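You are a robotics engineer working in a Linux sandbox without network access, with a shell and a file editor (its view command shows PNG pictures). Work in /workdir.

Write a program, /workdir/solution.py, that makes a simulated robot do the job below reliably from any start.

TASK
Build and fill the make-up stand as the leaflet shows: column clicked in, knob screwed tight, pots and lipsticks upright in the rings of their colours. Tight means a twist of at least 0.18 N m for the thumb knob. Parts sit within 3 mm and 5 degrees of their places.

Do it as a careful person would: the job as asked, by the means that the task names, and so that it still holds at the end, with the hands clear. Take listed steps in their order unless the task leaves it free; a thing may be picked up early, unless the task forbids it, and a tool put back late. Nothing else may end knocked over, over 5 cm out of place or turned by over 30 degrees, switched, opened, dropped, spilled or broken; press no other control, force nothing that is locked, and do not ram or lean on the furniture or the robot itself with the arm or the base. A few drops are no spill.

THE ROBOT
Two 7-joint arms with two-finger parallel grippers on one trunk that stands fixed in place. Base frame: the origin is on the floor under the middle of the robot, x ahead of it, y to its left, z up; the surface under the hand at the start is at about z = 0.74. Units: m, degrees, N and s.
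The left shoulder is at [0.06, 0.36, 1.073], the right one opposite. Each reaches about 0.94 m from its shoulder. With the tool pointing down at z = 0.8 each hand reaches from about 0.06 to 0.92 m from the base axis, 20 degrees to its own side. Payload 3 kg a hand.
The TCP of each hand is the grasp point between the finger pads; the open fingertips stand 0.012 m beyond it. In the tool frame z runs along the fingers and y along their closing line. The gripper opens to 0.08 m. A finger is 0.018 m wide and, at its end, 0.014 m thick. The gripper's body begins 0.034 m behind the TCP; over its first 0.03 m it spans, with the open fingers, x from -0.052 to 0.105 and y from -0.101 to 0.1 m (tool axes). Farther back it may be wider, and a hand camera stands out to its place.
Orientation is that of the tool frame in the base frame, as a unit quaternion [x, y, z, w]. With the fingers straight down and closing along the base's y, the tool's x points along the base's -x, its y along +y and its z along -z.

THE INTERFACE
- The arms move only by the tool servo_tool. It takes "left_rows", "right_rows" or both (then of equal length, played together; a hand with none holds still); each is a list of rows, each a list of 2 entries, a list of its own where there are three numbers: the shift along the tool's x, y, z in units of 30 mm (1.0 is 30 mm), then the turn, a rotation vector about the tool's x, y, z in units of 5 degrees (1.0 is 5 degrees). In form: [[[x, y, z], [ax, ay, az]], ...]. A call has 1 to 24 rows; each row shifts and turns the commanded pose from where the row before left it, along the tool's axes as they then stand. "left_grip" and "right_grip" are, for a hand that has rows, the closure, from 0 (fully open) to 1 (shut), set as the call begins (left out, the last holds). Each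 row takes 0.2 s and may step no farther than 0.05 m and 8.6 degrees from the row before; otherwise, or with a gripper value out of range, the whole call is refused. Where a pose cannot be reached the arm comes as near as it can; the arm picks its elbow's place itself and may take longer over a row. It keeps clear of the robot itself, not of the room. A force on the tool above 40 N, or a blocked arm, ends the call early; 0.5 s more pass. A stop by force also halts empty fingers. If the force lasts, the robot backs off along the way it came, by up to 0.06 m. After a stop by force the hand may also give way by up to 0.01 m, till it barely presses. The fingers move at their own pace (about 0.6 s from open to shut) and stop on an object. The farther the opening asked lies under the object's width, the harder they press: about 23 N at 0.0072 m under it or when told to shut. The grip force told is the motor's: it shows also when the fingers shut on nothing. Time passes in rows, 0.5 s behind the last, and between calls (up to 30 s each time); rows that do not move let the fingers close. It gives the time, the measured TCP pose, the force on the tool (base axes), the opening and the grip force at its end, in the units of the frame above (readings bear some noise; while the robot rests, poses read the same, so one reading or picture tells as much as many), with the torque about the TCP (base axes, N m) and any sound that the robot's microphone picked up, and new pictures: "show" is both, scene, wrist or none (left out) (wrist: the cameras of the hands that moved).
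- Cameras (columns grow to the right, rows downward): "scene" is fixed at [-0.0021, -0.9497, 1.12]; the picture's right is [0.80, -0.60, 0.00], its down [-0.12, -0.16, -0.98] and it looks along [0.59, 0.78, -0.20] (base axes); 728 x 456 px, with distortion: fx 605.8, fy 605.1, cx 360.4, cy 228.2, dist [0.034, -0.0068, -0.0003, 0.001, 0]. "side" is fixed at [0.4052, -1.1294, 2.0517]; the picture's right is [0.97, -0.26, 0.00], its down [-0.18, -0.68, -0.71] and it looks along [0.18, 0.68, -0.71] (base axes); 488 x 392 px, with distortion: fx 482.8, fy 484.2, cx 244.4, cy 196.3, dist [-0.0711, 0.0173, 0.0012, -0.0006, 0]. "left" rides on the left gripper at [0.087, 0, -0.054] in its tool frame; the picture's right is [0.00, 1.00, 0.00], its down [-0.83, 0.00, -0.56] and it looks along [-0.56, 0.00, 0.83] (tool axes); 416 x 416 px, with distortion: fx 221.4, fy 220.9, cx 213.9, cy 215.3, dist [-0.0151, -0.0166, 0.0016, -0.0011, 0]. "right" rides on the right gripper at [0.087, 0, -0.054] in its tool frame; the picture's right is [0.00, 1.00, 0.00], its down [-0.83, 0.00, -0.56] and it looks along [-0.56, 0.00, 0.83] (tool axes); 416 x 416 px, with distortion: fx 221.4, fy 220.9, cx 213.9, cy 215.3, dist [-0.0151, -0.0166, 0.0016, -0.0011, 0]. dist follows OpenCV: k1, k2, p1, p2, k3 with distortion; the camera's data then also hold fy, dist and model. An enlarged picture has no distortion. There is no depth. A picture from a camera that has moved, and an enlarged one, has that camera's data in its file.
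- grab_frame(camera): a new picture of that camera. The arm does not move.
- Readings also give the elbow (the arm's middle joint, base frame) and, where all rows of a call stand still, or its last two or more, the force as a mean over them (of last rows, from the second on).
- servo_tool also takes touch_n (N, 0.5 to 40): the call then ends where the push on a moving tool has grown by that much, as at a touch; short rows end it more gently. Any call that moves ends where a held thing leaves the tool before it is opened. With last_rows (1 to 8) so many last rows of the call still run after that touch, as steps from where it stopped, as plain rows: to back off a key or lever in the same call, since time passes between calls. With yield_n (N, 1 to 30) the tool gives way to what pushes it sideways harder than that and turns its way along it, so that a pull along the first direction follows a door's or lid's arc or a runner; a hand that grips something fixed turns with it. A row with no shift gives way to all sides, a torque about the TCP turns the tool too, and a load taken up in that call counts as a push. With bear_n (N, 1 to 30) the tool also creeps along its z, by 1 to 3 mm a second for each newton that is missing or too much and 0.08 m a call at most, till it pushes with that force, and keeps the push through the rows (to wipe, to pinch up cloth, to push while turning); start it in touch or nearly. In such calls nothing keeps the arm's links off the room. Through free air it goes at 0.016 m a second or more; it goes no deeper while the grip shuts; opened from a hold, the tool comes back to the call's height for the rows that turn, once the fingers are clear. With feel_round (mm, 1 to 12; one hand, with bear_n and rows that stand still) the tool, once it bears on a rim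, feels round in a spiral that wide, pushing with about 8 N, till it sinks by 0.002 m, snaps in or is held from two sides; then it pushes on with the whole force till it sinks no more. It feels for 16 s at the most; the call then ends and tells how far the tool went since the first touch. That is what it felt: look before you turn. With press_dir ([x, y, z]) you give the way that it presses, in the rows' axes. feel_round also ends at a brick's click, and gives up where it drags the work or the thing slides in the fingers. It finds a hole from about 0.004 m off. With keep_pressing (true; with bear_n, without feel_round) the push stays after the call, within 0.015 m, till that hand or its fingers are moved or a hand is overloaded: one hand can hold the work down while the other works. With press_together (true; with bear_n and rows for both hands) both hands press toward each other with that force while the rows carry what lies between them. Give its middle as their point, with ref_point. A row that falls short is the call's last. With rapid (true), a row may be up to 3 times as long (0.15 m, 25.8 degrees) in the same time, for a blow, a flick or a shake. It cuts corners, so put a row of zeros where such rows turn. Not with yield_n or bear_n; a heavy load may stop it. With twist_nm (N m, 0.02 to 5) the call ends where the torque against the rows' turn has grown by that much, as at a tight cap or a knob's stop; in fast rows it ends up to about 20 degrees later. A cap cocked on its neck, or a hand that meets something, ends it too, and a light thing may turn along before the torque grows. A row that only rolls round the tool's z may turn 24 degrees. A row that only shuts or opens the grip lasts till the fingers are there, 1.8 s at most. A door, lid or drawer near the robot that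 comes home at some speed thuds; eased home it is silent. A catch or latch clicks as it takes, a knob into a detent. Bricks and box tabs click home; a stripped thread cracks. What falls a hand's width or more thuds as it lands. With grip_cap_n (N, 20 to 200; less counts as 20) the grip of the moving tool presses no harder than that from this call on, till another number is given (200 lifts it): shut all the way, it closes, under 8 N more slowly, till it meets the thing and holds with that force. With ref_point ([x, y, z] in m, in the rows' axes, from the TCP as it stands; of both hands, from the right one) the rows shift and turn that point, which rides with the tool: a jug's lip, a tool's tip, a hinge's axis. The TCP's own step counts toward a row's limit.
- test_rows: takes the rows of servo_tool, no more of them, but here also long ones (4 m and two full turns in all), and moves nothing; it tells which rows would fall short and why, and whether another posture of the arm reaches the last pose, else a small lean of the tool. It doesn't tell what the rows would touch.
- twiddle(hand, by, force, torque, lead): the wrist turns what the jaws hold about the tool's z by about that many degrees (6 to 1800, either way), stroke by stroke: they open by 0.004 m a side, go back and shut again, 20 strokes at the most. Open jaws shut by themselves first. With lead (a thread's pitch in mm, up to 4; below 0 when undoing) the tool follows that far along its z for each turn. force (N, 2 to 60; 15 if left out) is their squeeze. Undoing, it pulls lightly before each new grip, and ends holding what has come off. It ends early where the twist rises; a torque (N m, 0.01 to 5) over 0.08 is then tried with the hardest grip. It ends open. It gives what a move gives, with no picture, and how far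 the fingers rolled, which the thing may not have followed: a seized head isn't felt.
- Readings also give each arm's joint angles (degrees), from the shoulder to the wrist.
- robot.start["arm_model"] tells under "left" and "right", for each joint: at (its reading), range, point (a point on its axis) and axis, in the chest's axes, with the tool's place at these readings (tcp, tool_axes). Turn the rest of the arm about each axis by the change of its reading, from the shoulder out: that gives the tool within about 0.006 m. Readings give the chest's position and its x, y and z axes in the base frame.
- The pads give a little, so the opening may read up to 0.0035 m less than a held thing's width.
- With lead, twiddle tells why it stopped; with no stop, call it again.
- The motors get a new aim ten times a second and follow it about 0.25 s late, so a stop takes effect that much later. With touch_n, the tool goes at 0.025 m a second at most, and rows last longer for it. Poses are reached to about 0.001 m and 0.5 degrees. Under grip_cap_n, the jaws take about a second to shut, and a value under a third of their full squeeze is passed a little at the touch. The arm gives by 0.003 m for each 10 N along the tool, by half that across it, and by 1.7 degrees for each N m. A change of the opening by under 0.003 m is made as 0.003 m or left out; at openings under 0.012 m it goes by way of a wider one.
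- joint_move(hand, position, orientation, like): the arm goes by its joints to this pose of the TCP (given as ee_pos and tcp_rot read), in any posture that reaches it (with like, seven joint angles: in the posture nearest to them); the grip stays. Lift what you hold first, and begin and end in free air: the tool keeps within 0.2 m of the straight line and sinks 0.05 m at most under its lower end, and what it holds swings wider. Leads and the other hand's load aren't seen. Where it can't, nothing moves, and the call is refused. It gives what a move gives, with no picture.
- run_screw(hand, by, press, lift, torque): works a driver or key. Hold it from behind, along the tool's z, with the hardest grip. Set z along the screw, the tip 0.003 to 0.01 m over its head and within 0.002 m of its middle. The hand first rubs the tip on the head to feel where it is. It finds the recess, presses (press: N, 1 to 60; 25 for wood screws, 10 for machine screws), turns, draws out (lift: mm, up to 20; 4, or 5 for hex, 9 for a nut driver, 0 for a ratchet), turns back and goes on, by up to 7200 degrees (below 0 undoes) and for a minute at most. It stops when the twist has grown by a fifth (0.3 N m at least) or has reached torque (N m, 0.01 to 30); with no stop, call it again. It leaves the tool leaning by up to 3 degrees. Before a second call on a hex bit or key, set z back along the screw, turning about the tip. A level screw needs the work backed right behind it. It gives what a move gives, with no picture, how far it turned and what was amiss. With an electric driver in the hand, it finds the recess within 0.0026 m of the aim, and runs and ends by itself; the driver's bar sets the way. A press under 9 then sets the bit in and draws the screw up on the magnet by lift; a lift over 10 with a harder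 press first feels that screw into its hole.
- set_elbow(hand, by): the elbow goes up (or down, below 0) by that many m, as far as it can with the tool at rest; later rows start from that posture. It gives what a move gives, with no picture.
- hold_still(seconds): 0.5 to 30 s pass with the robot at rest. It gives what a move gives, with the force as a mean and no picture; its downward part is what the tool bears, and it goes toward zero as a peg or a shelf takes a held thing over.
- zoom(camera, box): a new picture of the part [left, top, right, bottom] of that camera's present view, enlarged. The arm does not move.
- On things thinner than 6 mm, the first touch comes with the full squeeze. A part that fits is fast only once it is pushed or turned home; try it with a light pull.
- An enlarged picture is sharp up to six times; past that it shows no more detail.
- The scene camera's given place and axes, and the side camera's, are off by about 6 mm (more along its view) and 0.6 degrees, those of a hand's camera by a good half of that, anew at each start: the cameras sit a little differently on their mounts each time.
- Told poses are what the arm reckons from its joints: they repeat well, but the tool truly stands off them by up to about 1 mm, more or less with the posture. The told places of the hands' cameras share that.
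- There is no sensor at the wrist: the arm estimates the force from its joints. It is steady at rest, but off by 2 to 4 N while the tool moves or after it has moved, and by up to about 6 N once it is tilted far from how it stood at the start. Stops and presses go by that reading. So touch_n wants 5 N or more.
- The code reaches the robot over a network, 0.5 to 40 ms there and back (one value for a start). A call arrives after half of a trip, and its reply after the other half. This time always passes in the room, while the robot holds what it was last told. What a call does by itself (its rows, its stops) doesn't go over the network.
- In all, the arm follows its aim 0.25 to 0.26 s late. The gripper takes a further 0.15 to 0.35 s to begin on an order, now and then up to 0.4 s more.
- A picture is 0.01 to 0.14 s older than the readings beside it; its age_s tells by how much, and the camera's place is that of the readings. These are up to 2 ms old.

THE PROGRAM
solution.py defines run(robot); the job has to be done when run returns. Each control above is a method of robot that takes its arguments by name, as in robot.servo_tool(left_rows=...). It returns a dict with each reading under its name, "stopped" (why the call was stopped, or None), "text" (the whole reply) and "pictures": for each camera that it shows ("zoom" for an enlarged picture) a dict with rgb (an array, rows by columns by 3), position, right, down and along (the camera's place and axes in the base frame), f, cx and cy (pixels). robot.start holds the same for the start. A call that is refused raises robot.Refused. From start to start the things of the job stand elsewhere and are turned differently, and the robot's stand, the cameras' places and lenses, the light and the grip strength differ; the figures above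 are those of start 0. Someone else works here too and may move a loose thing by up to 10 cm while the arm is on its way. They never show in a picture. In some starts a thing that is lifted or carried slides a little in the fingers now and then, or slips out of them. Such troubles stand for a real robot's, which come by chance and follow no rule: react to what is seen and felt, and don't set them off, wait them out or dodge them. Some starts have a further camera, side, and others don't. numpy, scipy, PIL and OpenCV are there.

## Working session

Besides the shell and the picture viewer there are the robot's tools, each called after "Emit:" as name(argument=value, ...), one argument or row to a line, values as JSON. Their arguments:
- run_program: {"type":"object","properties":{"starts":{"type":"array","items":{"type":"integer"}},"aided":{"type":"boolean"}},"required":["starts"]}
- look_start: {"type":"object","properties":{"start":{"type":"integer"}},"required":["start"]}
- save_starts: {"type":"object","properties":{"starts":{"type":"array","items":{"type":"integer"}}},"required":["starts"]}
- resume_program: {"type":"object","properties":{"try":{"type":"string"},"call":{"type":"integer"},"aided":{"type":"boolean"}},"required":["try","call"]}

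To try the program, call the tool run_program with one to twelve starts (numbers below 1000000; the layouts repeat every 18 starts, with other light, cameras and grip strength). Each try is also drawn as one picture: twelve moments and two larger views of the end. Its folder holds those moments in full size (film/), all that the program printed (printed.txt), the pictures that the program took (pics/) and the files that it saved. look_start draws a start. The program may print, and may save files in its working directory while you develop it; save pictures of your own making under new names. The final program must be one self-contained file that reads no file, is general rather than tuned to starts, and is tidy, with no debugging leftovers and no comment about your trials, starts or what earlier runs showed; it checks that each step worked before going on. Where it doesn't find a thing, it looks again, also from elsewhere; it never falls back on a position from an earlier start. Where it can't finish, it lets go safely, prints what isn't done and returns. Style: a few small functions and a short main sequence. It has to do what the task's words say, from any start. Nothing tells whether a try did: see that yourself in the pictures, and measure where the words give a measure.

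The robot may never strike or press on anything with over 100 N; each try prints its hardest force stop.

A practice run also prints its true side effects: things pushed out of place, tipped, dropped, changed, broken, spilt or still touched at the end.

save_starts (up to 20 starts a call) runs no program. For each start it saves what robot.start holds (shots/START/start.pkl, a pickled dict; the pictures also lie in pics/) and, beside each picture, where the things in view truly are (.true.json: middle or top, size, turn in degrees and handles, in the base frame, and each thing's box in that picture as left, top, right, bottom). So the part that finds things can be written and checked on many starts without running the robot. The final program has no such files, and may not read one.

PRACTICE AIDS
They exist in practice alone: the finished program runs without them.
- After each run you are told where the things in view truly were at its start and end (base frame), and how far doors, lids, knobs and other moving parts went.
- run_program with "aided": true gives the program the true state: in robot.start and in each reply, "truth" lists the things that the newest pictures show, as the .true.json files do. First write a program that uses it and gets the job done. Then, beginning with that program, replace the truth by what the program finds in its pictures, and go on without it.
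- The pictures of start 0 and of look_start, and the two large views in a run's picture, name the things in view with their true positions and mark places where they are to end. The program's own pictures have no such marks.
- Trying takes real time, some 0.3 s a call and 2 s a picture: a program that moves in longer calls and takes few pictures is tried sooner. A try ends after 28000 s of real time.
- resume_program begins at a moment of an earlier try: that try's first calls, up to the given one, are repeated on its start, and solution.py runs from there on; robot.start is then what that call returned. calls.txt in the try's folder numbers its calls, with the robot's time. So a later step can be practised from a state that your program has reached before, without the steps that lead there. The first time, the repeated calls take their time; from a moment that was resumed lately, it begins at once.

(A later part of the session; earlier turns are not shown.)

```bash
cd /workdir && sed -n 32,62p src/e_scene.py; echo ......; cat src/f_job.py
```

```text
    return norm(np.maximum(abs(local[:, None] - boxes.mean(2)) - np.ptp(boxes, axis=2) / 2, 0), axis=2).min(initial=1)


class Obstacles:
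    """What a hand has to keep clear of: the things, the table top, and the wall at its left end."""

    def __init__(self, things, table, floor, near):
        cloud = np.vstack([[0, 0, 0]] + [apply(t.pose, surface(t.kind)) for t in things]).astype(np.float32)
        self.cloud, self.tree = cloud[norm(cloud[:, :2] - near[:2], axis=1) < 0.25], KDTree(cloud)
        self.front, self.wall, self.floor = table[:, 0].min(), table[:, 1].max() + 0.02, floor - 2 * MM

    def to_furniture(self, points):
        return np.minimum(np.maximum(points[..., 2] - self.floor, self.front - points[..., 0]), self.wall - points[..., 1])

    def gap(self, tool, balls, width):
        """How near hand and wrist come to anything."""
        gap = min(self.to_furniture(apply(tool, hand_points(width))).min(),
                  np.minimum(self.to_furniture(balls), self.tree.query(balls, distance_upper_bound=0.07)[0]).min() - WRIST_RADIUS)
        return min(gap, clearance(tool, width, self.cloud)) if gap > 0 else gap

    def best_place(self, hand, places, hold, opening):
        """Of several poses of a part, the one that suits a hold best, and what that costs."""
        tools = places @ hold
        costs, balls, best = hand.strain(tools), hand.balls(tools), (np.inf, places[0])
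        for k in np.argsort(costs):
            if costs[k] < best[0] and (gap := self.gap(tools[k], balls[k], opening)) > 2.5 * MM:
                best = min(best, (costs[k] + (max(12 * MM - gap, 0) / (4 * MM)) ** 2, places[k]), key=lambda pair: pair[0])
        return best

    def rise(self, hand, tools):
        """How far each tool pose has to rise for hand, wrist and load to pass well over everything."""
......
# ---------------------------------------------------------------- the job

BASE_YAW = 57                                      # at this turn the left hand reaches all four grooves
PATIENCE = 9                                       # how often it tries again at any one part


class Job:
    def __init__(self, robot):
        self.scene, self.surveys, self.grip = Scene(), 0, None
        self.hands = [Hand(robot, side, self.scene) for side in ('left', 'right')]
        self.planner = Planner(self.scene, self.hands)
        for hand in self.hands:
            hand.calibrate()

    def use(self, hand):
        for other in self.hands:
            if other is not hand:
                other.park()
        return hand

    def survey(self):
        """Finds the stand and all that is not built in yet. Where a part is missing, it adds views from elsewhere."""
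        views = []
        for _ in range(2):
            views += [view for hand in self.hands for view in self.use(hand).survey(self.surveys)]
            self.surveys += 1
            self.scene.update(Survey(views))
            if not any(self.scene.missing(seat.kind) for seat in SEATS):
                break

    def recover(self):
        self.planner.mishaps[self.grip] += 1
        self.grip = None
        for hand in self.hands:
            hand.let_go()

    def measure(self, hand, thing):
        """Measures a resting thing from where the hand is."""
        if self.scene.refit(thing, [hand.look(thing.corners())]) < SEEN:
            raise Trouble(f'the {thing.kind.name} is not where it was')

    def measure_stand(self, hand, *also):
        """Measures the stand from where the hand is. Returns the view, which also shows the other things named."""
        view = hand.look(np.vstack([t.corners() for t in [*self.scene.marks(), *also]]))
        if all(self.scene.fit_stand([view], search * MM) < SEEN for search in (6, 15)):
            raise Trouble('the stand is not where it was')
        return view

    def measure_load(self, hand, swing=0, turns=(0,)):
        """Measures how the held part sits between the fingers. It may have slid down, or swung by so many degrees."""
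        load = hand.load
        hand.check_load()
        view, others, trials = hand.look(load.corners()), self.scene.things(load), []
        shifts = [(drop, 0) for drop in (0, 4, 8, 12, 16)] + [(0, swing / 2), (0, swing)] * bool(swing)
        for yaw, (drop, slip) in product(turns, shifts):
            trial = Thing(load.kind, raised(load.pose, -drop * MM) @ pose(yaw=yaw))
            match = fit([trial], [view], (0.7 + slip / 4, 0.3, 1.5 + slip / 2), (0.5, 0.5 + slip, 0.5), others,
                        (3 + 1.5 * slip) * MM, hand.pose)
            trials.append((match - 0.12 * bool(drop) - 0.04 * bool(yaw) - slip / 200, trial.pose))
        match, T = max(trials, key=lambda trial: trial[0])
        if match < SEEN / 2:
            raise Trouble(f'the {load.kind.name} has shifted in the fingers')
        load.pose, hand.hold = T, inv(T) @ hand.pose

    def approach(self, plan):
        """Goes over a part and measures it. Returns whether it lies much as the plan has it."""
        hand, thing, before = self.use(plan.hand), plan.thing, plan.thing.pose
        self.grip = plan.grip
        hand.set_width(plan.grip.opening)
        hand.travel(raised(standoff(plan.start @ plan.grip.approach), HOVER))
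        self.measure(hand, thing)
        plan.start = thing.pose @ inv(before) @ plan.start
        return norm(turn_of(inv(before) @ thing.pose)) < 10

    def grasp(self, plan):
        hand, thing, grip = plan.hand, plan.thing, plan.grip
        tool = plan.start @ grip.approach
        hand.move(raised(standoff(tool), HOVER * 0.75))
        if hand.lower(standoff(tool), 0) > (5 if grip.rough else 2.5) * MM:
            raise Trouble(f'something is in the way to the {thing.kind.name}')
        if norm(standoff(tool) - tool) and hand.move(tool, 2 * MM, touch_n=7):
            raise Trouble(f'the fingers do not get round the {thing.kind.name}')
        hand.set_width(0)
        if not max(grip.width - 3.5 * MM, MM) < hand.width < grip.width + (22 if grip.rough else 1.5) * MM:
            raise Trouble(f'the fingers missed the {thing.kind.name}')
        hand.load, hand.hold, hand.origin = thing, grip.hold, hand.pose
        hand.held_width, hand.sounds = min(hand.width, grip.width), ''

    def take(self, plan):
        """Picks a part up. The column, and any part that lay aslant, may swing between the fingers."""
        hand, aslant = plan.hand, abs(plan.thing.pose[2, :3]).max() < 0.999
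        self.grasp(plan)
        hand.lift()
        hand.check_load()
        if not plan.grip.rough and (aslant or plan.thing.kind is COLUMN):
            self.measure_load(hand, 8, (0, 90) if plan.thing.kind is COLUMN else (0,))

    def landing(self, plan):
        """The turn, among its like poses, in which the held part can be put at its goal."""
        cost, end = plan.landing(self.scene.obstacles(plan.thing, plan.goal[:3, 3]), plan.hand.hold)
        if not np.isfinite(cost):
            raise Trouble(f'the {plan.thing.kind.name} sits badly in the hand')
        return inv(plan.goal) @ end

    def draw_base(self):
        """Slides the empty base by its rim to where both hands can work on it."""
        scene, base = self.scene, self.scene.base
        spots = Survey.GRID[scene.room(base, scene.table) > BASE_RADIUS * MM + 0.012]
        if scene.filled or self.surveys > 4 or not len(spots):
            return
        far = np.max([norm(spots - hand.shoulder[:2], axis=1) for hand in self.hands], axis=0)
        turn = (BASE_YAW - heading(base.pose[:3, 0]) + 45) % 90 - 45
        there = pose((*spots[far.argmin()], base.pose[2, 3]), heading(base.pose[:3, 0]) + turn)
        way, obstacles = there[:3, 3] - base.pose[:3, 3], scene.obstacles(base, there[:3, 3])
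        plans = self.planner.pickups(base) if norm(way) > 0.03 or abs(turn) > 12 else []
        for plan in sorted(plans, key=lambda p: p.cost + 10 * abs(unit(way) @ (p.start @ p.grip.hold)[:3, 0])):
            hand, goal = plan.hand, there @ inv(base.pose) @ plan.start
            if obstacles.best_place(hand, goal[None], plan.grip.hold, plan.grip.opening)[0] < 6 and self.approach(plan):
                self.grasp(plan)
                stopped = hand.move(goal @ inv(plan.start) @ hand.pose, 6 * MM)
                hand.release()
                self.measure_stand(hand)
                if stopped or norm((base.pose - there)[:2, 3]) > 0.03:
                    raise Trouble('the base did not slide all the way')
                return

    def nudge(self, thing):
        """Draws one end of a lying part nearer, with the shut fingertips pressed on its top."""
        ends = apply(thing.pose, box([0], [0], (14, thing.kind.solids[0].corners[:, 2].max() / MM - 14)))
        hand, end = min(product(self.hands, ends), key=lambda pair: norm(pair[0].shoulder - pair[1]))
        bearing = heading(hand.shoulder - end)
        tool = pose((*end[:2], thing.corners()[:, 2].max() + 15 * MM), bearing) @ pose(pitch=220)
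        if abs(thing.pose[2, 2]) > 0.5 or not np.isfinite(hand.strain(tool)):
            raise Trouble(f'the {thing.kind.name} is out of reach')
        self.use(hand).set_width(0)
        hand.travel(raised(tool, 0.05))
        before = thing.middle()
        self.measure(hand, thing)
        hand.lower(pose(thing.middle() - before) @ tool, 6 * MM, 9)
        hand.move(pose(polar(0.03, bearing, -1 * MM)) @ hand.pose, 3 * MM)
        hand.lift()
        self.survey()

    def restage(self, thing, seat):
        """Brings a part to a free spot from which it can be taken in the way its seat needs."""
        goal = self.scene.place(seat)
        plan = self.planner.staging(thing, goal) or self.planner.staging(thing, goal, twice=True)
        if not plan:
            self.nudge(thing)
        elif self.approach(plan):
            self.take(plan)
            hand, place = plan.hand, plan.goal @ self.landing(plan)
            hand.travel(raised(place @ hand.hold, 0.03))
            if not (thing.kind.has_heading(place) or plan.grip.slant):
                self.measure_load(hand, 8)
            hand.lower(place @ hand.hold, slowly=0.015)
            hand.release()
            thing.pose = place
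            if plan.grip.skew:
                self.survey()

    def align(self, hand, seat, tool):
        """Measures stand and held part from just over the seat."""
        self.measure_stand(hand)
        hand.settle(tool(seat.depth + 18 * MM))
        self.measure_load(hand, 3 * (seat.kind is COLUMN))
        if seat.kind is not DECK:
            self.measure_stand(hand)

    def slot(self, hand, tool, yaw):
        """Slides a divider down the column's groove. To pass inside the rim, its foot leans on the groove's back."""
        def at(height, out, lean):
            return tool(height * MM, pose((-52 * MM, 0, 0), yaw) @ pose(((12 + out) * MM, 0, 0), pitch=lean) @ pose((40 * MM, 0, 0)))

        hand.settle(at(COLUMN_TOP + 6, 2, 0))
        for *place, step, force in ((76, 2, 0, 1.5, 7), (52, 2, 0, 4, 10), (38, -1.5, 3, 2.5, 14), (9, -2.5, 3, 1.5, 14)):
            if hand.move(at(*place), step * MM, touch_n=force):
                break
        return hand.pose[2, 3] < at(14, -2.5, 3)[2, 3] and hand.lower(at(0, -2, 1), slowly=0.02) < 3 * MM

    def insert(self, plan, seat):
        """Takes a part and puts it in its seat, steering by the hand's camera and by touch."""
        def tool(height=0.0, offset=pose()):
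            return raised(scene.place(seat) @ offset @ turn, height) @ hand.hold

        hand, scene, aside = plan.hand, self.scene, pose((-0.08 if seat.kind is DECK else 0, 0, 0))
        self.take(plan)
        turn = self.landing(plan)
        hand.travel(tool(seat.depth + 0.03) @ aside)
        for attempt, yaw in enumerate((0, 0, 1.2, -1.2)):
            self.align(hand, seat, tool)
            if seat.kind is not DIVIDER:
                hand.settle(tool(seat.depth + 2 * MM))
            if self.slot(hand, tool, yaw) if seat.kind is DIVIDER else hand.sink(tool(), seat.play):
                break
            self.measure_load(hand, 3 * (seat.kind is COLUMN))
            if plan.thing.corners()[:, 2].max() < Thing(seat.kind, scene.place(seat)).corners()[:, 2].max() + seat.play:
                break
            hand.lift(tool(seat.depth + 0.03)[2, 3] - hand.pose[2, 3])
            if seat.kind is COLUMN and attempt == 1:                   # its oblong foot may lie the other way
                hand.hold = pose(yaw=90) @ hand.hold
                turn = self.landing(plan)
                hand.travel(tool(seat.depth + 0.03))
            hand.settle(tool(seat.depth + 0.03) @ aside)
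        else:
            raise Trouble(f'the {seat.kind.name} does not go in')
        hand.check_load()

    def build_in(self, plan, seat):
        """Brings a part to its seat, unless it only has to be made fast there, and lets it go."""
        hand, place = plan.hand, self.scene.place(seat)
        if seat.kind in (COLUMN, KNOB) and norm((plan.thing.pose - place)[:3, 3]) < 0.012:
            self.grasp(plan)
        else:
            self.insert(plan, seat)
        if seat.kind is COLUMN:
            hand.click()
        if seat.kind is KNOB:
            hand.screw((place @ hand.hold)[2, 3])
        hand.release()
        self.scene.loose.remove(plan.thing)
        self.scene.filled.append(seat)

    def confirm(self, hand, seat):
        """Checks from above that a part that was let go sits right down in its seat."""
        view = self.measure_stand(hand, Thing(seat.kind, self.scene.place(seat)))
        if not self.scene.inspect(seat, [view])[2]:
            self.scene.filled.remove(seat)
            raise Trouble(f'the {seat.kind.name} is not in its seat')

    def fill(self, stage):
        """Fits the parts of one step of the leaflet, the easiest first."""
        scene, planner = self.scene, self.planner
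        for _ in range(3 * len(stage) + 5):
            seats = scene.open_seats(stage)
            if not seats:
                return
            parts = [t for t in scene.loose if any(t.kind is seat.kind for seat in seats)]
            if not parts:
                raise Trouble(f'the {seats[0].kind.name} is not to be seen')
            plans = [(plan, seat) for thing in parts for pickups in [planner.pickups(thing)] for seat in seats
                     if seat.kind is thing.kind and (plan := planner.complete(pickups, scene.place(seat)))]
            plan, seat = min(plans, key=lambda pair: pair[0].cost, default=(None, None))
            if not plan:
                self.restage(parts[0], next(seat for seat in seats if seat.kind is parts[0].kind))
            elif self.approach(plan):
                self.build_in(plan, seat)
                if len(stage) > 1:
                    self.confirm(plan.hand, seat)
        raise Trouble(f'the {seats[0].kind.name} cannot be taken as its seat needs')


def run(robot):
    job, troubles = Job(robot), Counter()
    while job.scene.open_seats() and max(troubles.values(), default=0) < PATIENCE:
        try:
            job.survey()
            job.draw_base()
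            for stage in STAGES:
                job.fill(stage)
        except (Trouble, robot.Refused) as trouble:
            print(f'Looking again: {trouble}.')
            troubles[len(job.scene.filled)] += 1
            job.recover()
    for hand in job.hands:
        with suppress(Trouble):
            hand.park()
    left = ', '.join(seat.kind.name for seat in job.scene.open_seats())
    print(f'Not done: {left}.' if left else 'The stand is built and filled.')
```

```bash
cd /workdir && cat hook.py drop.py full.py tr.py lg.sh; python3 tr.py 028 | cut -c1-200 | head -90
```

```text
# dev instrumentation: logs calls and fits to log.txt, overlays to fit_NNN.png, state to state_NNN.pkl
import sys,pickle,traceback,time,re,numpy as np,cv2
import sol
from sol import *
from dv import overlay,KINDS
from PIL import Image
FZ=[0]; EL=[0]; LOG=open('log.txt','w',buffering=1); N=[0]; JOB=[None]
def log(*a): print('[%d]'%N[0],*a,file=LOG)
def f1(v,k=1): return '('+' '.join('%.1f'%x for x in np.ravel(v)*k)+')'
class Spy:
    def __init__(s,r): s.r=r; s.start=r.start; s.Refused=r.Refused
    def __getattr__(s,n):
        def call(**k):
            N[0]+=1; rep=getattr(s.r,n)(**k)
            if n in('zoom','grab_frame','test_rows'): return rep
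            h=k.get('hand') or ('left' if 'left_rows' in k else 'right')
            o={a:b for a,b in k.items() if 'rows' not in a}
            FZ[0]=rep[h+'_force'][2]; EL[0]=max(EL[0],rep['left_elbow'][1])
            extra=[l for l in rep['text'].split('\n') if not re.match(r'(left|right)[_ ]|time|chest',l) and l.strip()]
            txt=' '.join(l for l in extra if not l.startswith(('stopped','stops so far'))); st=rep['stopped'] or ''; touch='changed by as much' in st
            st='touch' if touch else re.sub(r'stopped in row \d+ \(\w+ hand\): |; the commanded.*','',st)
            if n!='servo_tool' or (st and not touch) or txt or set(o)-{'touch_n',h+'_grip'}: log('  ',n[:5],h[0],' '.join('%s=%s'%(a[:5],b) for a,b in o.items() if a not in('hand','press_dir','position','orientation','like')),f1(rep[h+'_ee_pos'],1000),'F',f1(rep[h+'_force']),'w%.1f'%(1000*rep[h+'_grip_width']),st[:200],txt[:500])
            return rep
        return call
_fit=sol.fit; FITS=[]
def fitlog(group,views,*a,**k):
    b=group[0].pose.copy(); m=_fit(group,views,*a,**k)
    if len(views)==1 and group[0].kind.name!='pads': FITS.append((m,b,[replace(t) for t in group],views[0],[replace(o) for o in (a[2] if len(a)>2 else []) if o not in group],a[4] if len(a)>4 else None))
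    return m
sol.fit=fitlog
def report(tag,final=None):
    if not FITS: return
    best=max(FITS,key=lambda f:f[0]) if final is None else min(FITS,key=lambda f:norm(f[2][0].pose-final))
    m,_,group,v,others,F=best; b=FITS[0][1]; name=group[0].kind.name.split()[-1]
    G=pose(b[:3,3]) if F is None else F; D=inv(G)@group[0].pose@inv(b)@G
    log(tag,name,'m%.2f'%m,f1(D[:3,3],1000),f1(turn_of(D)),'' if F is not None else 'at '+f1(group[0].pose[:3,3],1000),'' if best is FITS[0] else '#%d (m0 %.2f)'%([f is best for f in FITS].index(True),FITS[0][0]))
    Image.fromarray(overlay(v,group,1,others)).save('fit_%03d_%s.jpg'%(N[0],name),quality=88)
    pickle.dump(dict(rgb=(v.rgb*200).clip(0,255).astype('u1'),camera=v.camera,f=v.f,middle=v.middle,before=b,after=[(KINDS.index(t.kind),t.pose) for t in group],others=[(KINDS.index(t.kind),t.pose) for t in others],tool=v.screens[0].pose,width=[h.width for h in JOB[0].hands]),open('fit_%03d_%s.pkl'%(N[0],name),'wb'))
    FITS.clear()
def dump(job):
    sc=job.scene
    pickle.dump(dict(loose=[(KINDS.index(t.kind),t.pose) for t in sc.loose],base=sc.base.pose,table=sc.table,filled=[SEATS.index(s) for s in sc.filled],hands=[(h.mount,h.gain) for h in job.hands]),open('state_%03d.pkl'%N[0],'wb'))
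def load(robot,f):
    d=pickle.load(open(f,'rb')); job=Job.__new__(Job)
    c=Hand.calibrate; Hand.calibrate=lambda s:None; job.__init__(robot); Hand.calibrate=c
    sc=job.scene; sc.loose=[Thing(KINDS[k],T) for k,T in d['loose']]; sc.table=d['table']; sc.base=Thing(BASE,d['base']); sc.filled=[SEATS[i] for i in d['filled']]
    for h,(m,g) in zip(job.hands,d['hands']): h.mount,h.gain=m,g
    N[0]=int(f.split('_')[-1][:-4]); return job
def wrap(cls,name,before=None,after=None):
    f=getattr(cls,name)
    def g(s,*a,**k):
        if before: before(s,*a,**k)
        r=f(s,*a,**k)
        if after: after(s,r,*a,**k)
        return r
    setattr(cls,name,g)
def pd(p):
    T=p.start@p.grip.approach
    return '%s %s cost %.1f tilt %.0f dir %.0f cam %.0f reach %.3f at %s'%(p.thing.kind.name,p.hand.side,p.cost,np.degrees(np.arccos(min(1,-T[2,2]))),heading(T[:3,2]),heading(T[:3,0]),p.hand.reach(T),f1(T[:3,3],1000))
wrap(Job,'__init__',lambda s,r:JOB.__setitem__(0,s))
wrap(Job,'approach',lambda s,p,*a,**k:(log('GRASP',pd(p)),dump(s)))
wrap(Hand,'lower',None,lambda s,r,*a,**k:log('lower %.1f'%(1000*r),f1(s.pose[:2,3]-a[0][:2,3],1000),'Fz %.0f'%FZ[0]))
def keep(s,vs):
    V=[]
    for v in vs: w=View.__new__(View); w.__dict__.update(v.__dict__); w.maps={}; V.append(w)
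    pickle.dump(V,open('views_%03d.pkl'%N[0],'wb'))
wrap(Survey,'__init__',keep)
wrap(Trouble,'__init__',lambda s,*a:(report('failed'),log('TROUBLE',*a,'elbow y %.3f'%EL[0])))
wrap(Job,'measure',None,lambda s,r,h,t:report('fit',t.pose))
wrap(Job,'measure_stand',None,lambda s,r,h,*a:report('fit'))
wrap(Job,'measure_load',None,lambda s,r,h,*a:report('held',h.load.pose))
wrap(Scene,'inspect',None,lambda s,r,seat,v:report('seat',r[0].pose) if len(v)==1 else log('survey seat',seat.kind.name,'m%.2f'%r[1],r[2],f1(r[0].pose[:3,3]-s.place(seat)[:3,3],1000)))
wrap(Job,'survey',None,lambda s,r:(dump(s),log('SURVEY',len(s.scene.loose),'loose',len(s.scene.filled),'filled; down:',[(t.kind.name,f1(t.middle(),1000)) for t in s.scene.loose if t.pose[2,2]<.9])))
wrap(Job,'nudge',lambda s,t:log('NUDGE',t.kind.name))
# dev: drop parts on purpose
import sys,os; sys.path.insert(0,'/workdir')
import hook, sol, numpy as np
from sol import *
PLANS=[['pot','knob','lipstick'],['divider','lipstick'],['column','pot','deck'],['knob','lipstick','lipstick'],['pot','divider','knob'],['deck','lipstick'],['divider','divider'],['pot','pot','lipstick'],['column','divider','knob'],['pot','deck','knob']]
def run(robot):
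    s=int(os.getcwd().split('start')[-1]) if 'start' in os.getcwd() else int(abs(robot.start['left_ee_pos'][0])*1e4)
    rng=np.random.default_rng(s); todo=list(PLANS[s%10]); armed=[None]; hook.log('DROPS',todo); sol.PATIENCE=4
    G=Job.grasp
    def grasp(job,plan):
        G(job,plan); k=plan.thing.kind.name.split()[-1]; left=len([q for q in job.scene.open_seats() if q.kind.name.split()[-1]==k]); armed[0]=None
        if k in todo and not plan.grip.rough and rng.random()<todo.count(k)/max(left,1): todo.remove(k); armed[0]=int(rng.uniform(6,14) if rng.random()<.45 else rng.uniform(14,26))
    Job.grasp=grasp; F=Hand.follow
    def follow(h,poses,**o):
        if armed[0] is not None and h.load and not o:
            if armed[0]<len(poses) or h.pose[2,3]>poses[-1][2,3]+.005 and norm(h.pose[:2,3]-poses[-1][:2,3])<.02:
                k=max(armed[0] if armed[0]<len(poses) else 0,0); armed[0]=None
                if k: F(h,poses[:k])
                hook.log('DROP',h.load.kind.name,hook.f1(h.load.middle(),1000)); F(h,(poses[k:k+2] or [h.pose]),**{h.side+'_grip':float(np.clip(1-(h.width+.005)/.08,0,1))}); h.set_width(0); return 'left the tool'
            armed[0]-=len(poses)
        return F(h,poses,**o)
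    Hand.follow=follow
    sol.run(hook.Spy(robot))
import sys; sys.path.insert(0,'/workdir')
import hook, sol
def run(robot):
    sol.run(hook.Spy(robot))
# short account of logs: troubles with what led to them
import sys,glob,re
n=int(sys.argv[2]) if len(sys.argv)>2 else 0
for d in sorted(glob.glob('runs/%s*'%sys.argv[1]),key=lambda d:int(d.split('start')[1])):
    L=open(d+'/log.txt').read().split('\n'); s=int(d.split('start')[1]); g=''
    try: last=open(d+'/printed.txt').read().strip().split('\n')[-1][:90]
    except: last='?'
    print('==',s,'L%d'%(s%18),'grasps',sum('GRASP' in l for l in L),'feel',sum('feel_=' in l for l in L),last)
    for i,l in enumerate(L):
        if 'GRASP' in l: g=l
        if 'TROUBLE' in l:
            print('  ',re.sub(r' (cost|dir|cam|reach) \S+','',g)[:70].replace('GRASP ',''),'->',l.replace('TROUBLE ','')[:110])
            for k in range(max(0,i-n),i): print('        ',L[k][:170])
# usage: lg.sh run start from to
awk -F'[][]' -v a=$3 -v b=$4 '$2>=a && $2<=b' runs/$1_start$2/log.txt | grep -v 'set_e' | sed 's/stops so far: [0-9]*//' | cut -c1-${5:-230}
== 200 L2 grasps 26 feel 3 The stand is built and filled.
   [150] pink pot right tilt 30 at (926.9 -286.8 774.3) -> [164] the pink pot has slipped out of the fingers elbow y 0.401
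   [401] knob left tilt 0 at (796.2 346.0 773.0) -> [415] the knob has slipped out of the fingers elbow y 0.401
   [495] red lipstick right tilt 0 at (636.9 -256.7 797.0) -> [510] the red lipstick has slipped out of the fingers elbow y 0.409
== 203 L5 grasps 26 feel 1 The stand is built and filled.
   [37] column left tilt 45 at (853.9 177.7 759.2) -> [44] something is in the way to the column elbow y 0.388
   [74] column left tilt 48 at (852.7 177.8 760.4) -> [82] something is in the way to the column elbow y 0.388
   [389] knob left tilt 0 at (579.2 273.7 766.0) -> [399] the knob has slipped out of the fingers elbow y 0.393
   [453] red lipstick right tilt 0 at (764.0 -264.2 797.0) -> [469] the red lipstick has slipped out of the fingers elbow y 0.393
   [599] red lipstick right tilt 15 at (642.4 -226.9 797.0) -> [611] the red lipstick has slipped out of the fingers elbow y 0.393
== 204 L6 grasps 22 feel 2 The stand is built and filled.
   [175] green pot right tilt 30 at (908.9 -285.4 774.3) -> [188] the green pot has slipped out of the fingers elbow y 0.382
   [242] divider left tilt 15 at (637.4 351.4 802.9) -> [257] the divider has slipped out of the fingers elbow y 0.382
   [343] divider right tilt 18 at (634.0 233.0 806.7) -> [374] the divider is out of reach elbow y 0.393
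   [501] knob left tilt 0 at (731.3 239.0 773.0) -> [511] the knob has slipped out of the fingers elbow y 0.393
== 206 L8 grasps 20 feel 0 Not done: divider, deck, knob, red lipstick, purple lipstick, orange lipstick, red lipstic
   [197] divider left tilt 15 at (642.3 392.3 803.1) -> [214] the divider has slipped out of the fingers elbow y 0.418
   [242] divider left tilt 15 at (655.5 277.2 810.1) -> [254] the divider has slipped out of the fingers elbow y 0.418
   [331] divider left tilt 15 at (648.9 329.7 810.0) -> [339] something is in the way to the divider elbow y 0.418
   [366] divider left tilt 25 at (650.6 330.2 810.0) -> [382] the divider has slipped out of the fingers elbow y 0.418
   [541] divider left tilt 26 at (613.7 315.1 776.6) -> [551] the fingers missed the divider elbow y 0.418
   [578] divider left tilt 14 at (605.1 350.8 772.9) -> [586] the divider has slipped out of the fingers elbow y 0.418
   [638] divider left tilt 0 at (576.3 334.2 753.6) -> [645] something is in the way to the divider elbow y 0.418
   [678] divider left tilt 0 at (582.2 334.7 753.5) -> [683] something is in the way to the divider elbow y 0.418
== 209 L11 grasps 17 feel 2 Not done: knob, red lipstick, purple lipstick, orange lipstick, red lipstick, purple lipst
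   [24] base left tilt 0 at (603.8 74.6 781.4) -> [32] the fingers missed the base elbow y 0.389
   [221] green pot left tilt 0 at (620.0 260.0 769.0) -> [238] the green pot has slipped out of the fingers elbow y 0.389
   [414] deck left tilt 10 at (842.8 519.5 772.0) -> [428] the deck has slipped out of the fingers elbow y 0.540
   [481] deck left tilt 15 at (809.5 444.3 788.9) -> [506] the knob is not to be seen elbow y 0.540
   [535] knob left tilt 0 at (800.9 389.3 773.0) -> [548] the knob has slipped out of the fingers elbow y 0.540
   [535] knob left tilt 0 at (800.9 389.3 773.0) -> [602] the knob is not to be seen elbow y 0.540
   [535] knob left tilt 0 at (800.9 389.3 773.0) -> [652] the knob is not to be seen elbow y 0.540
== 212 L14 grasps 24 feel 1 The stand is built and filled.
   [47] column left tilt 45 at (844.1 431.7 839.0) -> [58] the column has slipped out of the fingers elbow y 0.390
   [87] column left tilt 45 at (839.4 437.3 839.1) -> [94] something is in the way to the column elbow y 0.423
   [205] green pot right tilt 30 at (808.4 -95.5 781.4) -> [217] the green pot has slipped out of the fingers elbow y 0.582
   [423] deck left tilt 10 at (823.5 568.5 772.0) -> [438] the deck has slipped out of the fingers elbow y 0.582
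== 215 L17 grasps 25 feel 2 The stand is built and filled.
   [353] deck left tilt 0 at (819.6 489.1 772.0) -> [367] the deck has slipped out of the fingers elbow y 0.396
   [508] purple lipstick right tilt 0 at (633.4 -180.8 797.0) -> [523] the purple lipstick has slipped out of the fingers elbow y 0.405
   [606] red lipstick right tilt 0 at (578.1 -296.9 790.0) -> [1345] the purple lipstick cannot be taken as its seat needs elbow y 0.405
   [606] red lipstick right tilt 0 at (578.1 -296.9 790.0) -> [2190] the purple lipstick cannot be taken as its seat needs elbow y 0.405
== 218 L2 grasps 22 feel 0 Not done: knob, red lipstick, purple lipstick, orange lipstick, red lipstick, purple lipst
   [61] column right tilt 45 at (642.9 220.0 759.1) -> [82] the column has slipped out of the fingers elbow y 0.389
   [184] pink pot right tilt 0 at (787.1 -123.3 776.1) -> [193] the fingers missed the pink pot elbow y 0.389
   [342] divider left tilt 15 at (696.7 512.3 803.0) -> [355] the divider has slipped out of the fingers elbow y 0.400
   [440] divider left tilt 11 at (715.9 507.6 808.0) -> [472] the divider is not in its seat elbow y 0.400
   [524] knob left tilt 0 at (798.0 350.4 773.0) -> [538] the knob has slipped out of the fingers elbow y 0.400
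   [584] knob left tilt 0 at (620.0 200.0 766.0) -> [588] the left hand did not get there elbow y 0.400
   [584] knob left tilt 0 at (620.0 200.0 766.0) -> [594] the left hand did not get there elbow y 0.400
   [584] knob left tilt 0 at (620.0 200.0 766.0) -> [600] the left hand did not get there elbow y 0.400
   [584] knob left tilt 0 at (620.0 200.0 766.0) -> [605] the left hand did not get there elbow y 0.400
== 221 L5 grasps 16 feel 2 Not done: divider, deck, knob, red lipstick, purple lipstick, orange lipstick, red lipstic
   [37] column left tilt 45 at (856.1 176.9 759.2) -> [48] something is in the way to the column elbow y 0.385
   [76] column left tilt 48 at (855.2 176.9 760.4) -> [84] something is in the way to the column elbow y 0.385
   [283] divider left tilt 15 at (660.4 435.9 803.0) -> [296] the divider has slipped out of the fingers elbow y 0.406
   [357] divider left tilt 15 at (667.5 266.4 810.1) -> [386] the divider is not in its seat elbow y 0.406
   [414] divider left tilt 0 at (730.0 201.4 753.5) -> [418] the divider is not where it was elbow y 0.406
   [447] divider left tilt 0 at (729.0 202.4 753.6) -> [451] the divider is not where it was elbow y 0.406
   [482] divider left tilt 0 at (724.2 179.7 753.5) -> [486] the divider is not where it was elbow y 0.406
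   [515] divider left tilt 0 at (725.1 179.8 753.5) -> [519] the divider is not where it was elbow y 0.406
== 227 L11 grasps 24 feel 3 The stand is built and filled.
   [83] green pot right tilt 0 at (774.4 -189.1 776.0) -> [96] the green pot has slipped out of the fingers elbow y 0.386
   [174] pink pot right tilt 30 at (926.4 -250.4 774.4) -> [188] the pink pot has slipped out of the fingers elbow y 0.386
   [473] red lipstick right tilt 0 at (618.6 -206.2 797.0) -> [486] the red lipstick has slipped out of the fingers elbow y 0.427
```

```bash
cd /workdir && sh lg.sh 028 212 130 300 200 | grep -v '^\[[0-9]*\]    ' | head -70
```

```text
[147] survey seat column m0.00 False (0.1 -5.6 1.8)
[147] SURVEY 20 loose 0 filled; down: []
[147] GRASP column left cost 3.6 tilt 42 dir 89 cam -91 reach 0.701 at (842.4 433.5 840.7)
[151] fit column m0.47 (0.8 -0.5 0.0) (-0.0 0.0 87.0) at (843.2 436.4 759.0) #6 (m0 0.42)
[151] GRASP column left cost 2.5 tilt 42 dir 86 cam -94 reach 0.695 at (843.0 433.0 840.7)
[154] fit column m0.63 (0.6 1.3 0.0) (0.0 0.0 0.1) at (843.8 437.6 759.0) 
[157] lower -0.1 (0.2 0.3) Fz -3
[160] held column m0.70 (-1.3 -3.5 2.8) (-60.3 0.4 -66.7)  #7 (m0 0.60)
[166] fit base m0.77 (1.7 2.2 -1.2) (-0.0 0.0 0.2) at (648.7 117.4 758.2) 
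[170] held column m0.73 (0.6 0.1 -0.4) (0.1 -0.1 -0.1)  
[171] fit base m0.74 (0.0 -0.0 -0.2) (0.0 0.0 0.0) at (648.7 117.4 757.9) 
[173] lower 0.1 (0.2 0.1) Fz 1
[174] lower 0.0 (1.1 0.2) Fz 2
[175] lower -1.3 (-1.1 0.0) Fz -1
[178] GRASP pink pot right cost 4.4 tilt 0 dir 169 cam -120 reach 0.645 at (761.6 -169.1 776.1)
[186] fit pot m0.72 (-0.6 0.1 0.2) (-0.0 0.0 0.0) at (761.1 -169.0 747.3) 
[189] lower -0.9 (-0.3 1.4) Fz 0
[194] fit base m0.69 (-1.0 -0.1 1.4) (0.0 -0.0 -0.5) at (647.6 117.3 759.4) 
[198] held pot m0.85 (0.8 -0.2 -2.0) (0.1 0.2 0.0)  
[199] fit base m0.71 (-0.0 -0.3 -0.3) (-0.0 -0.0 0.2) at (647.6 117.0 759.0) 
[201] lower 0.1 (0.6 0.8) Fz 1
[205] fit base m0.69 (0.2 -0.2 -0.6) (-0.0 -0.0 -0.1) at (647.8 116.8 758.4) 
[205] seat pot m0.72 (-0.1 0.4 2.6) (0.1 -0.2 -0.0) at (658.6 61.3 761.2) 
[205] GRASP green pot right cost 4.0 tilt 30 dir 30 cam -150 reach 0.640 at (808.4 -95.5 781.4)
[209] fit pot m0.51 (-0.2 0.6 0.1) (-0.0 -0.0 -0.0) at (810.3 -93.7 747.2) 
[212] lower -0.1 (0.4 0.2) Fz 1
[215] DROP green pot (745.4 -34.8 858.4)
[217] TROUBLE the green pot has slipped out of the fingers elbow y 0.582
[250] survey seat pink pot m0.61 True (-0.8 -0.1 -18.6)
[250] survey seat green pot m0.00 False (-1.0 -0.3 -9.4)
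[250] survey seat pink pot m0.72 True (-3.4 1.0 1.5)
[250] survey seat green pot m0.00 False (0.1 -0.5 -3.0)
[250] SURVEY 17 loose 3 filled; down: []
[250] GRASP green pot right cost 3.9 tilt 2 dir -131 cam -154 reach 0.677 at (742.9 -31.3 814.2)
[254] fit pot m0.71 (2.5 1.0 0.1) (-0.0 -0.0 0.0) at (744.9 -31.0 785.3) 
[257] lower -0.0 (-0.0 0.2) Fz 0
[262] fit base m0.54 (2.8 0.1 -0.9) (-0.0 0.0 0.7) at (649.5 115.9 758.6) 
[266] held pot m0.78 (1.3 0.1 0.9) (0.2 -0.1 0.0)  
[267] fit base m0.56 (0.1 -0.1 -0.2) (-0.0 0.0 0.1) at (649.6 115.7 758.4) 
[271] lower 1.5 (0.3 0.1) Fz 0
[275] fit base m0.67 (0.6 0.1 0.5) (-0.0 0.0 -0.6) at (650.2 115.8 758.9) 
[275] seat pot m0.66 (0.4 0.2 1.8) (1.1 -0.4 -0.0) at (594.7 104.8 760.6) 
[275] GRASP green pot left cost 10.7 tilt 30 dir -15 cam 165 reach 0.712 at (881.5 65.1 777.8)
[283] fit pot m0.46 (-2.4 2.4 -0.1) (-0.0 0.0 0.0) at (883.4 66.3 739.9) 
[286] lower -0.3 (-0.6 0.0) Fz -1
[291] fit base m0.53 (-0.9 2.1 0.0) (0.0 0.0 -0.1) at (649.3 117.9 758.9) 
[295] held pot m0.70 (-1.6 -0.1 0.5) (0.2 -0.3 -0.1)  
[296] fit base m0.47 (-0.0 -0.1 -0.8) (0.0 0.0 0.1) at (649.2 117.8 758.1) 
[298] lower -0.1 (0.6 -0.4) Fz 2
```

```bash
cd /workdir && cat dv.py t23.py t32.py ed.py; ls runs/028_start212 | grep -v fit_ | head -50 | tr '\n' ' '
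```

```text
# dev helpers for sol.py
import numpy as np, cv2, pickle, truth, time
from PIL import Image
import sol
from sol import *
np.set_printoptions(suppress=True,linewidth=200,precision=2)
def overlay(v,things,sc=1,others=()):
    im=cv2.resize((v.rgb.clip(0,1)*255).astype('u1'),None,fx=sc,fy=sc,interpolation=cv2.INTER_CUBIC)
    for t in things:
        for s in t.kind.solids:
            if not s.colour: continue
            P,n=v.outline(t,s,list(things)+list(others))
            for u in (v.project(P)[0]+.5)*sc-.5: cv2.circle(im,tuple(np.round(u*16).astype(int).tolist()),8,(0,255,255),-1,cv2.LINE_AA,4)
    return im
def sheet(ims,cols,f='v/a.png'):
    ims=list(ims)+[ims[0]*0]*(-len(ims)%cols)
    Image.fromarray(np.vstack([np.hstack(ims[i:i+cols]) for i in range(0,len(ims),cols)])).save(f)
def told(p):
    T=np.eye(4); u,_,vt=np.linalg.svd(np.array([p['right'],p['down'],p['along']]).T); T[:3,:3]=u@vt; T[:3,3]=p['position']; return T
def T_true(s): return list({(t['name'],tuple(np.round(t['centre'],3))):t for t in truth.things(s)}.values())
class FakeRobot:
    start=pickle.load(open('/workdir/shots/0/start.pkl','rb'))
COUNTS=[(TRAYS[0],1),(TRAYS[1],1),(LEAFLET,1),(BASE,1),(DECK,1),(COLUMN,1),(KNOB,1),(DIVIDER,4)]+[(k,2) for k in [*POTS.values(),*STICKS.values()]]
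def detect(vs):
    S=Survey(vs); sc=Scene(); sc.first_views=vs
    sc.log=[]
    for k,n in COUNTS[:7]+COUNTS[8:]+COUNTS[7:8]: sc.find(S,k,n); sc.log.append((k.name[:3],[q for q,t in sc.dbg if t in sc.loose][-1:]+[q for q,t in sc.dbg if t not in sc.loose and not overlaps(t,sc.loose)][:1]))
    sc.table=S.table; return S,sc
def errs(sc,s):
    TT=T_true(s%18); out=[]
    for t in sc.loose:
        c=[np.array(x['centre'])-t.corners().min(0)/2-t.corners().max(0)/2 for x in TT if t.kind.name not in ('tray','leaflet') and all(w in x['name'] for w in t.kind.name.split())]
        if c: out.append(min(c,key=norm)*-1000)
    return np.array(out)
def topmap(S,sc):
    im=np.dstack([S.layer(c,TABLE)[S.PAD:-S.PAD,S.PAD:-S.PAD]*120 for c in('wood','tray','white')]).astype('u1').copy()
    for p in sc.obstacles(None).tree.data[1:]:
        i,j=((p[:2]-S.GRID[0,0])/S.CELL).astype(int)
        if 0<=i<im.shape[0] and 0<=j<im.shape[1]: im[i,j]=(255,255,int(np.clip((p[2]-.74)*3000,0,255)))
    return im[::-1,::-1]

def oldviews(s):
    from ortho import logof
    vs=[]
    for h in('left','right'):
        L=[p for p in logof(s) if p['hand']==h]; H=Hand(FakeRobot,h,None); q=[p for p in L if p['tag']=='finger']; H.width=q[0]['w']; q=iter(q)
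        H.zoom=lambda points=None: next(q); H.calibrate()
        for k,p in enumerate([p for p in L if p['tag']=='survey'][:2][::-1]):
            H.pose=pose(p['p']); H.pose[:3,:3]=p['R']; H.zoom=lambda points=None:p
            if k==0: H.gain=H.look().balance()
            vs.append(H.look())
    return vs
KINDS=[k for k,n in COUNTS]
def save(sc,f): pickle.dump(([(KINDS.index(t.kind),t.pose) for t in sc.loose],sc.table),open(f,'wb'))
def loadscene(s):
    sc=Scene(); L,sc.table=pickle.load(open(f'/workdir/v/scene{s}.pkl','rb')); sc.loose=[Thing(KINDS[n],T) for n,T in L]; return sc
def loadfit(f,side=0):
    d=pickle.load(open(f,'rb')); H=Hand(FakeRobot,'left',None); H.pose=d['tool']; H.width=d['width'][side] if len(d['width'])>1 else d['width'][0]
    H.zoom=lambda p=None:dict(rgb=d['rgb'],f=d['f'],cx=d['middle'][0],cy=d['middle'][1]); v=H.look()
    v.rgb=d['rgb'].astype('f4')/200; v.hsv=cv2.split(cv2.cvtColor(v.rgb,cv2.COLOR_RGB2HSV)); v.camera=d['camera']
    return v,[Thing(KINDS[k],T) for k,T in d['after']],[Thing(KINDS[k],T) for k,T in d['others']],d
def f1(v,k=1): return '('+' '.join('%5.1f'%x for x in np.ravel(v)*k)+')'
def spy(sc):
    sc.Q=[]; A=sc.adopt; sc.mer={}
    def adopt(finds,count,least=LIKELY):
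        for q,t in finds: sc.mer[t]=q
        return A(finds,count,least)
    sc.adopt=adopt
def account(sc,kinds=None,low=1.0):
    out=[]
    for k in KINDS[4:]:
        got=sorted([q for t,q in sc.mer.items() if t.kind is k and t in sc.loose]); rest=sorted([q for t,q in sc.mer.items() if t.kind is k and t not in sc.loose and not overlaps(t,sc.things())])
        if got and (got[0]<low or rest and rest[-1]>got[0]-.25): out.append('%s %.2f%s'%(k.name[:3]+k.name.split()[-1][:1],got[0],'/%.2f'%rest[-1] if rest else ''))
    return ' '.join(out)
# re-run Scene.update on logged later surveys
from dv import *
import glob,sys,re
def redo(a):
    d,n=a.split(':'); d=glob.glob('runs/*_start'+d if '_' not in d else 'runs/'+d)[0]; V=pickle.load(open(d+'/views_%03d.pkl'%int(n),'rb'))
    st=pickle.load(open([f for f in sorted(glob.glob(d+'/state_*.pkl'),key=lambda f:int(f.split('_')[-1][:-4])) if int(f.split('_')[-1][:-4])<int(n)][-1],'rb')); sc=Scene()
    sc.base=Thing(BASE,st['base']); sc.filled=[SEATS[i] for i in st['filled']]
    sc.first_views=pickle.load(open(sorted(glob.glob(d+'/views_0*'))[0],'rb')); I=sc.inspect; out=[]
    def insp(seat,v): r=I(seat,v); out.append('%s%d%s'%('F' if seat in sc.filled else 'o',r[1],'' if r[2] or not r[1] else '^'+f1(r[0].pose[:3,3]-sc.place(seat)[:3,3],1000))); return r
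    sc.inspect=insp; spy(sc); t0=time.time(); sc.update(Survey(V))
    odd=['%s %.2f %s z%.2f'%(t.kind.name,sc.mer.get(t,9),f1(t.middle(),1000),t.pose[2,2]) for t in sc.loose if t.pose[2,2]<.999 and t.kind is not COLUMN or abs(t.pose[2,:3]).max()<.999]
    print(a,'%.0fs'%(time.time()-t0),' '.join(out),'missing',len(sc.open_seats())+3-len(sc.loose),odd,account(sc,low=.6))
    return sc,V,d
if __name__=='__main__':
    for a in sys.argv[1:]: redo(a)
# crops round a point for logged surveys: args run:n:x,y,z[:half]
from t23 import *
rows=[]
for a in sys.argv[2:]:
    r,n,p,*h=a.split(':'); sc,V,d=redo(r+':'+n); p=np.array(eval(p))*MM; h=int(h[0]) if h else 60; ims=[]
    for v in V:
        uv,dep=v.project(p[None]); u=uv[0]; s=h*MM*v.f/dep[0]
        if (u<0).any() or (u>v.rgb.shape[0]).any(): continue
        k=260/(2*s); im=overlay(v,sc.things(),2); M=np.array([[k/2,0,130-u[0]*k],[0,k/2,130-u[1]*k]]); ims.append((dep[0]/v.f,cv2.warpAffine(im,M,(260,260))))
    ims=[i for _,i in sorted(ims,key=lambda x:x[0])][:5]; rows+=ims+[np.zeros((260,260,3),'u1')]*(5-len(ims))
sheet(rows,5,sys.argv[1])
def sub(f,a,b,n=1):
    s=open('/workdir/src/'+f).read(); assert s.count(a)>=1,(f,a); assert n==0 or s.count(a)==n,(f,a,s.count(a)); open('/workdir/src/'+f,'w').write(s.replace(a,b))
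def block(f,start,end,new):
    s=open('/workdir/src/'+f).read(); i=s.index(start); j=s.index(end,i) if end else len(s); open('/workdir/src/'+f,'w').write(s[:i]+new+s[j:])
calls.txt film film.png log.txt pics printed.txt solution.py state_028.pkl state_041.pkl state_047.pkl state_087.pkl state_147.pkl state_151.pkl state_178.pkl state_205.pkl state_250.pkl state_275.pkl state_302.pkl state_333.pkl state_362.pkl state_391.pkl state_423.pkl state_467.pkl state_491.pkl state_495.pkl state_527.pkl state_550.pkl state_577.pkl state_605.pkl state_637.pkl state_667.pkl views_028.pkl views_087.pkl views_121.pkl views_147.pkl views_250.pkl views_467.pkl 
```

```bash
cd /workdir && grep -h 'survey seat' runs/02[5-8]*/log.txt | grep -v 'm0.00' | awk '{$1="";print}' | sed 's/survey seat//' | sort | awk '{print}' | cut -c1-70 | column -c 200 | head -70
```

```text
bash: column: command not found
```

```bash
cd /workdir && grep -h '\] seat ' runs/02[6-8]*/log.txt | python3 -c "
import sys,re,numpy as np,collections
D=collections.defaultdict(list)
for l in sys.stdin:
    m=re.match(r'\[\d+\] seat (\w+) m([\d.]+) \(([-\d. ]+)\) \(([-\d. ]+)\)',l)
    D[m[1]].append([float(m[2])]+[float(x) for x in m[3].split()]+[float(x) for x in m[4].split()])
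np.set_printoptions(suppress=True,precision=2,linewidth=160)
for k,v in D.items():
    v=np.array(v); print(k,len(v)); print(np.percentile(v,[0,1,5,50,95,99,100],axis=0).T)
"
```

```text
pot 79
[[ 0.62  0.62  0.64  0.75  0.85  0.92  0.94]
 [-1.1  -1.1  -1.   -0.1   0.7   1.01  1.4 ]
 [-1.5  -1.27 -0.9  -0.2   0.72  1.04  1.2 ]
 [-0.7  -0.47 -0.21  1.2   2.8   3.62  3.7 ]
 [-1.7  -1.7  -1.41 -0.1   1.21  1.44  1.6 ]
 [-1.5  -1.42 -1.    0.1   1.12  1.77  2.  ]
 [ 0.    0.    0.    0.    0.    0.    0.  ]]
divider 77
[[ 0.54  0.57  0.65  0.77  0.84  0.87  0.88]
 [-1.5  -1.2  -0.64  0.    0.7   0.72  0.8 ]
 [-1.7  -1.4  -0.74  0.1   0.9   1.02  1.1 ]
 [-3.8  -2.96 -1.76  0.9   4.32  6.04  6.5 ]
 [-0.9  -0.9  -0.7   0.1   0.8   0.92  1.  ]
 [-1.2  -0.97 -0.62 -0.1   0.6   0.97  1.2 ]
 [ 0.    0.    0.    0.    0.    0.    0.  ]]
lipstick 78
[[ 0.48  0.5   0.72  0.86  0.94  0.95  0.95]
 [-1.3  -0.92 -0.61 -0.1   0.71  0.9   0.9 ]
 [-1.4  -1.25 -0.9  -0.1   0.73  1.1   1.1 ]
 [-1.8  -1.72 -1.6  -0.5   1.33  1.6   1.6 ]
 [-2.3  -1.84 -1.2  -0.4   0.8   1.52  1.6 ]
 [-1.2  -1.2  -0.9   0.1   1.2   1.3   1.3 ]
 [ 0.    0.    0.    0.    0.    0.    0.  ]]
```

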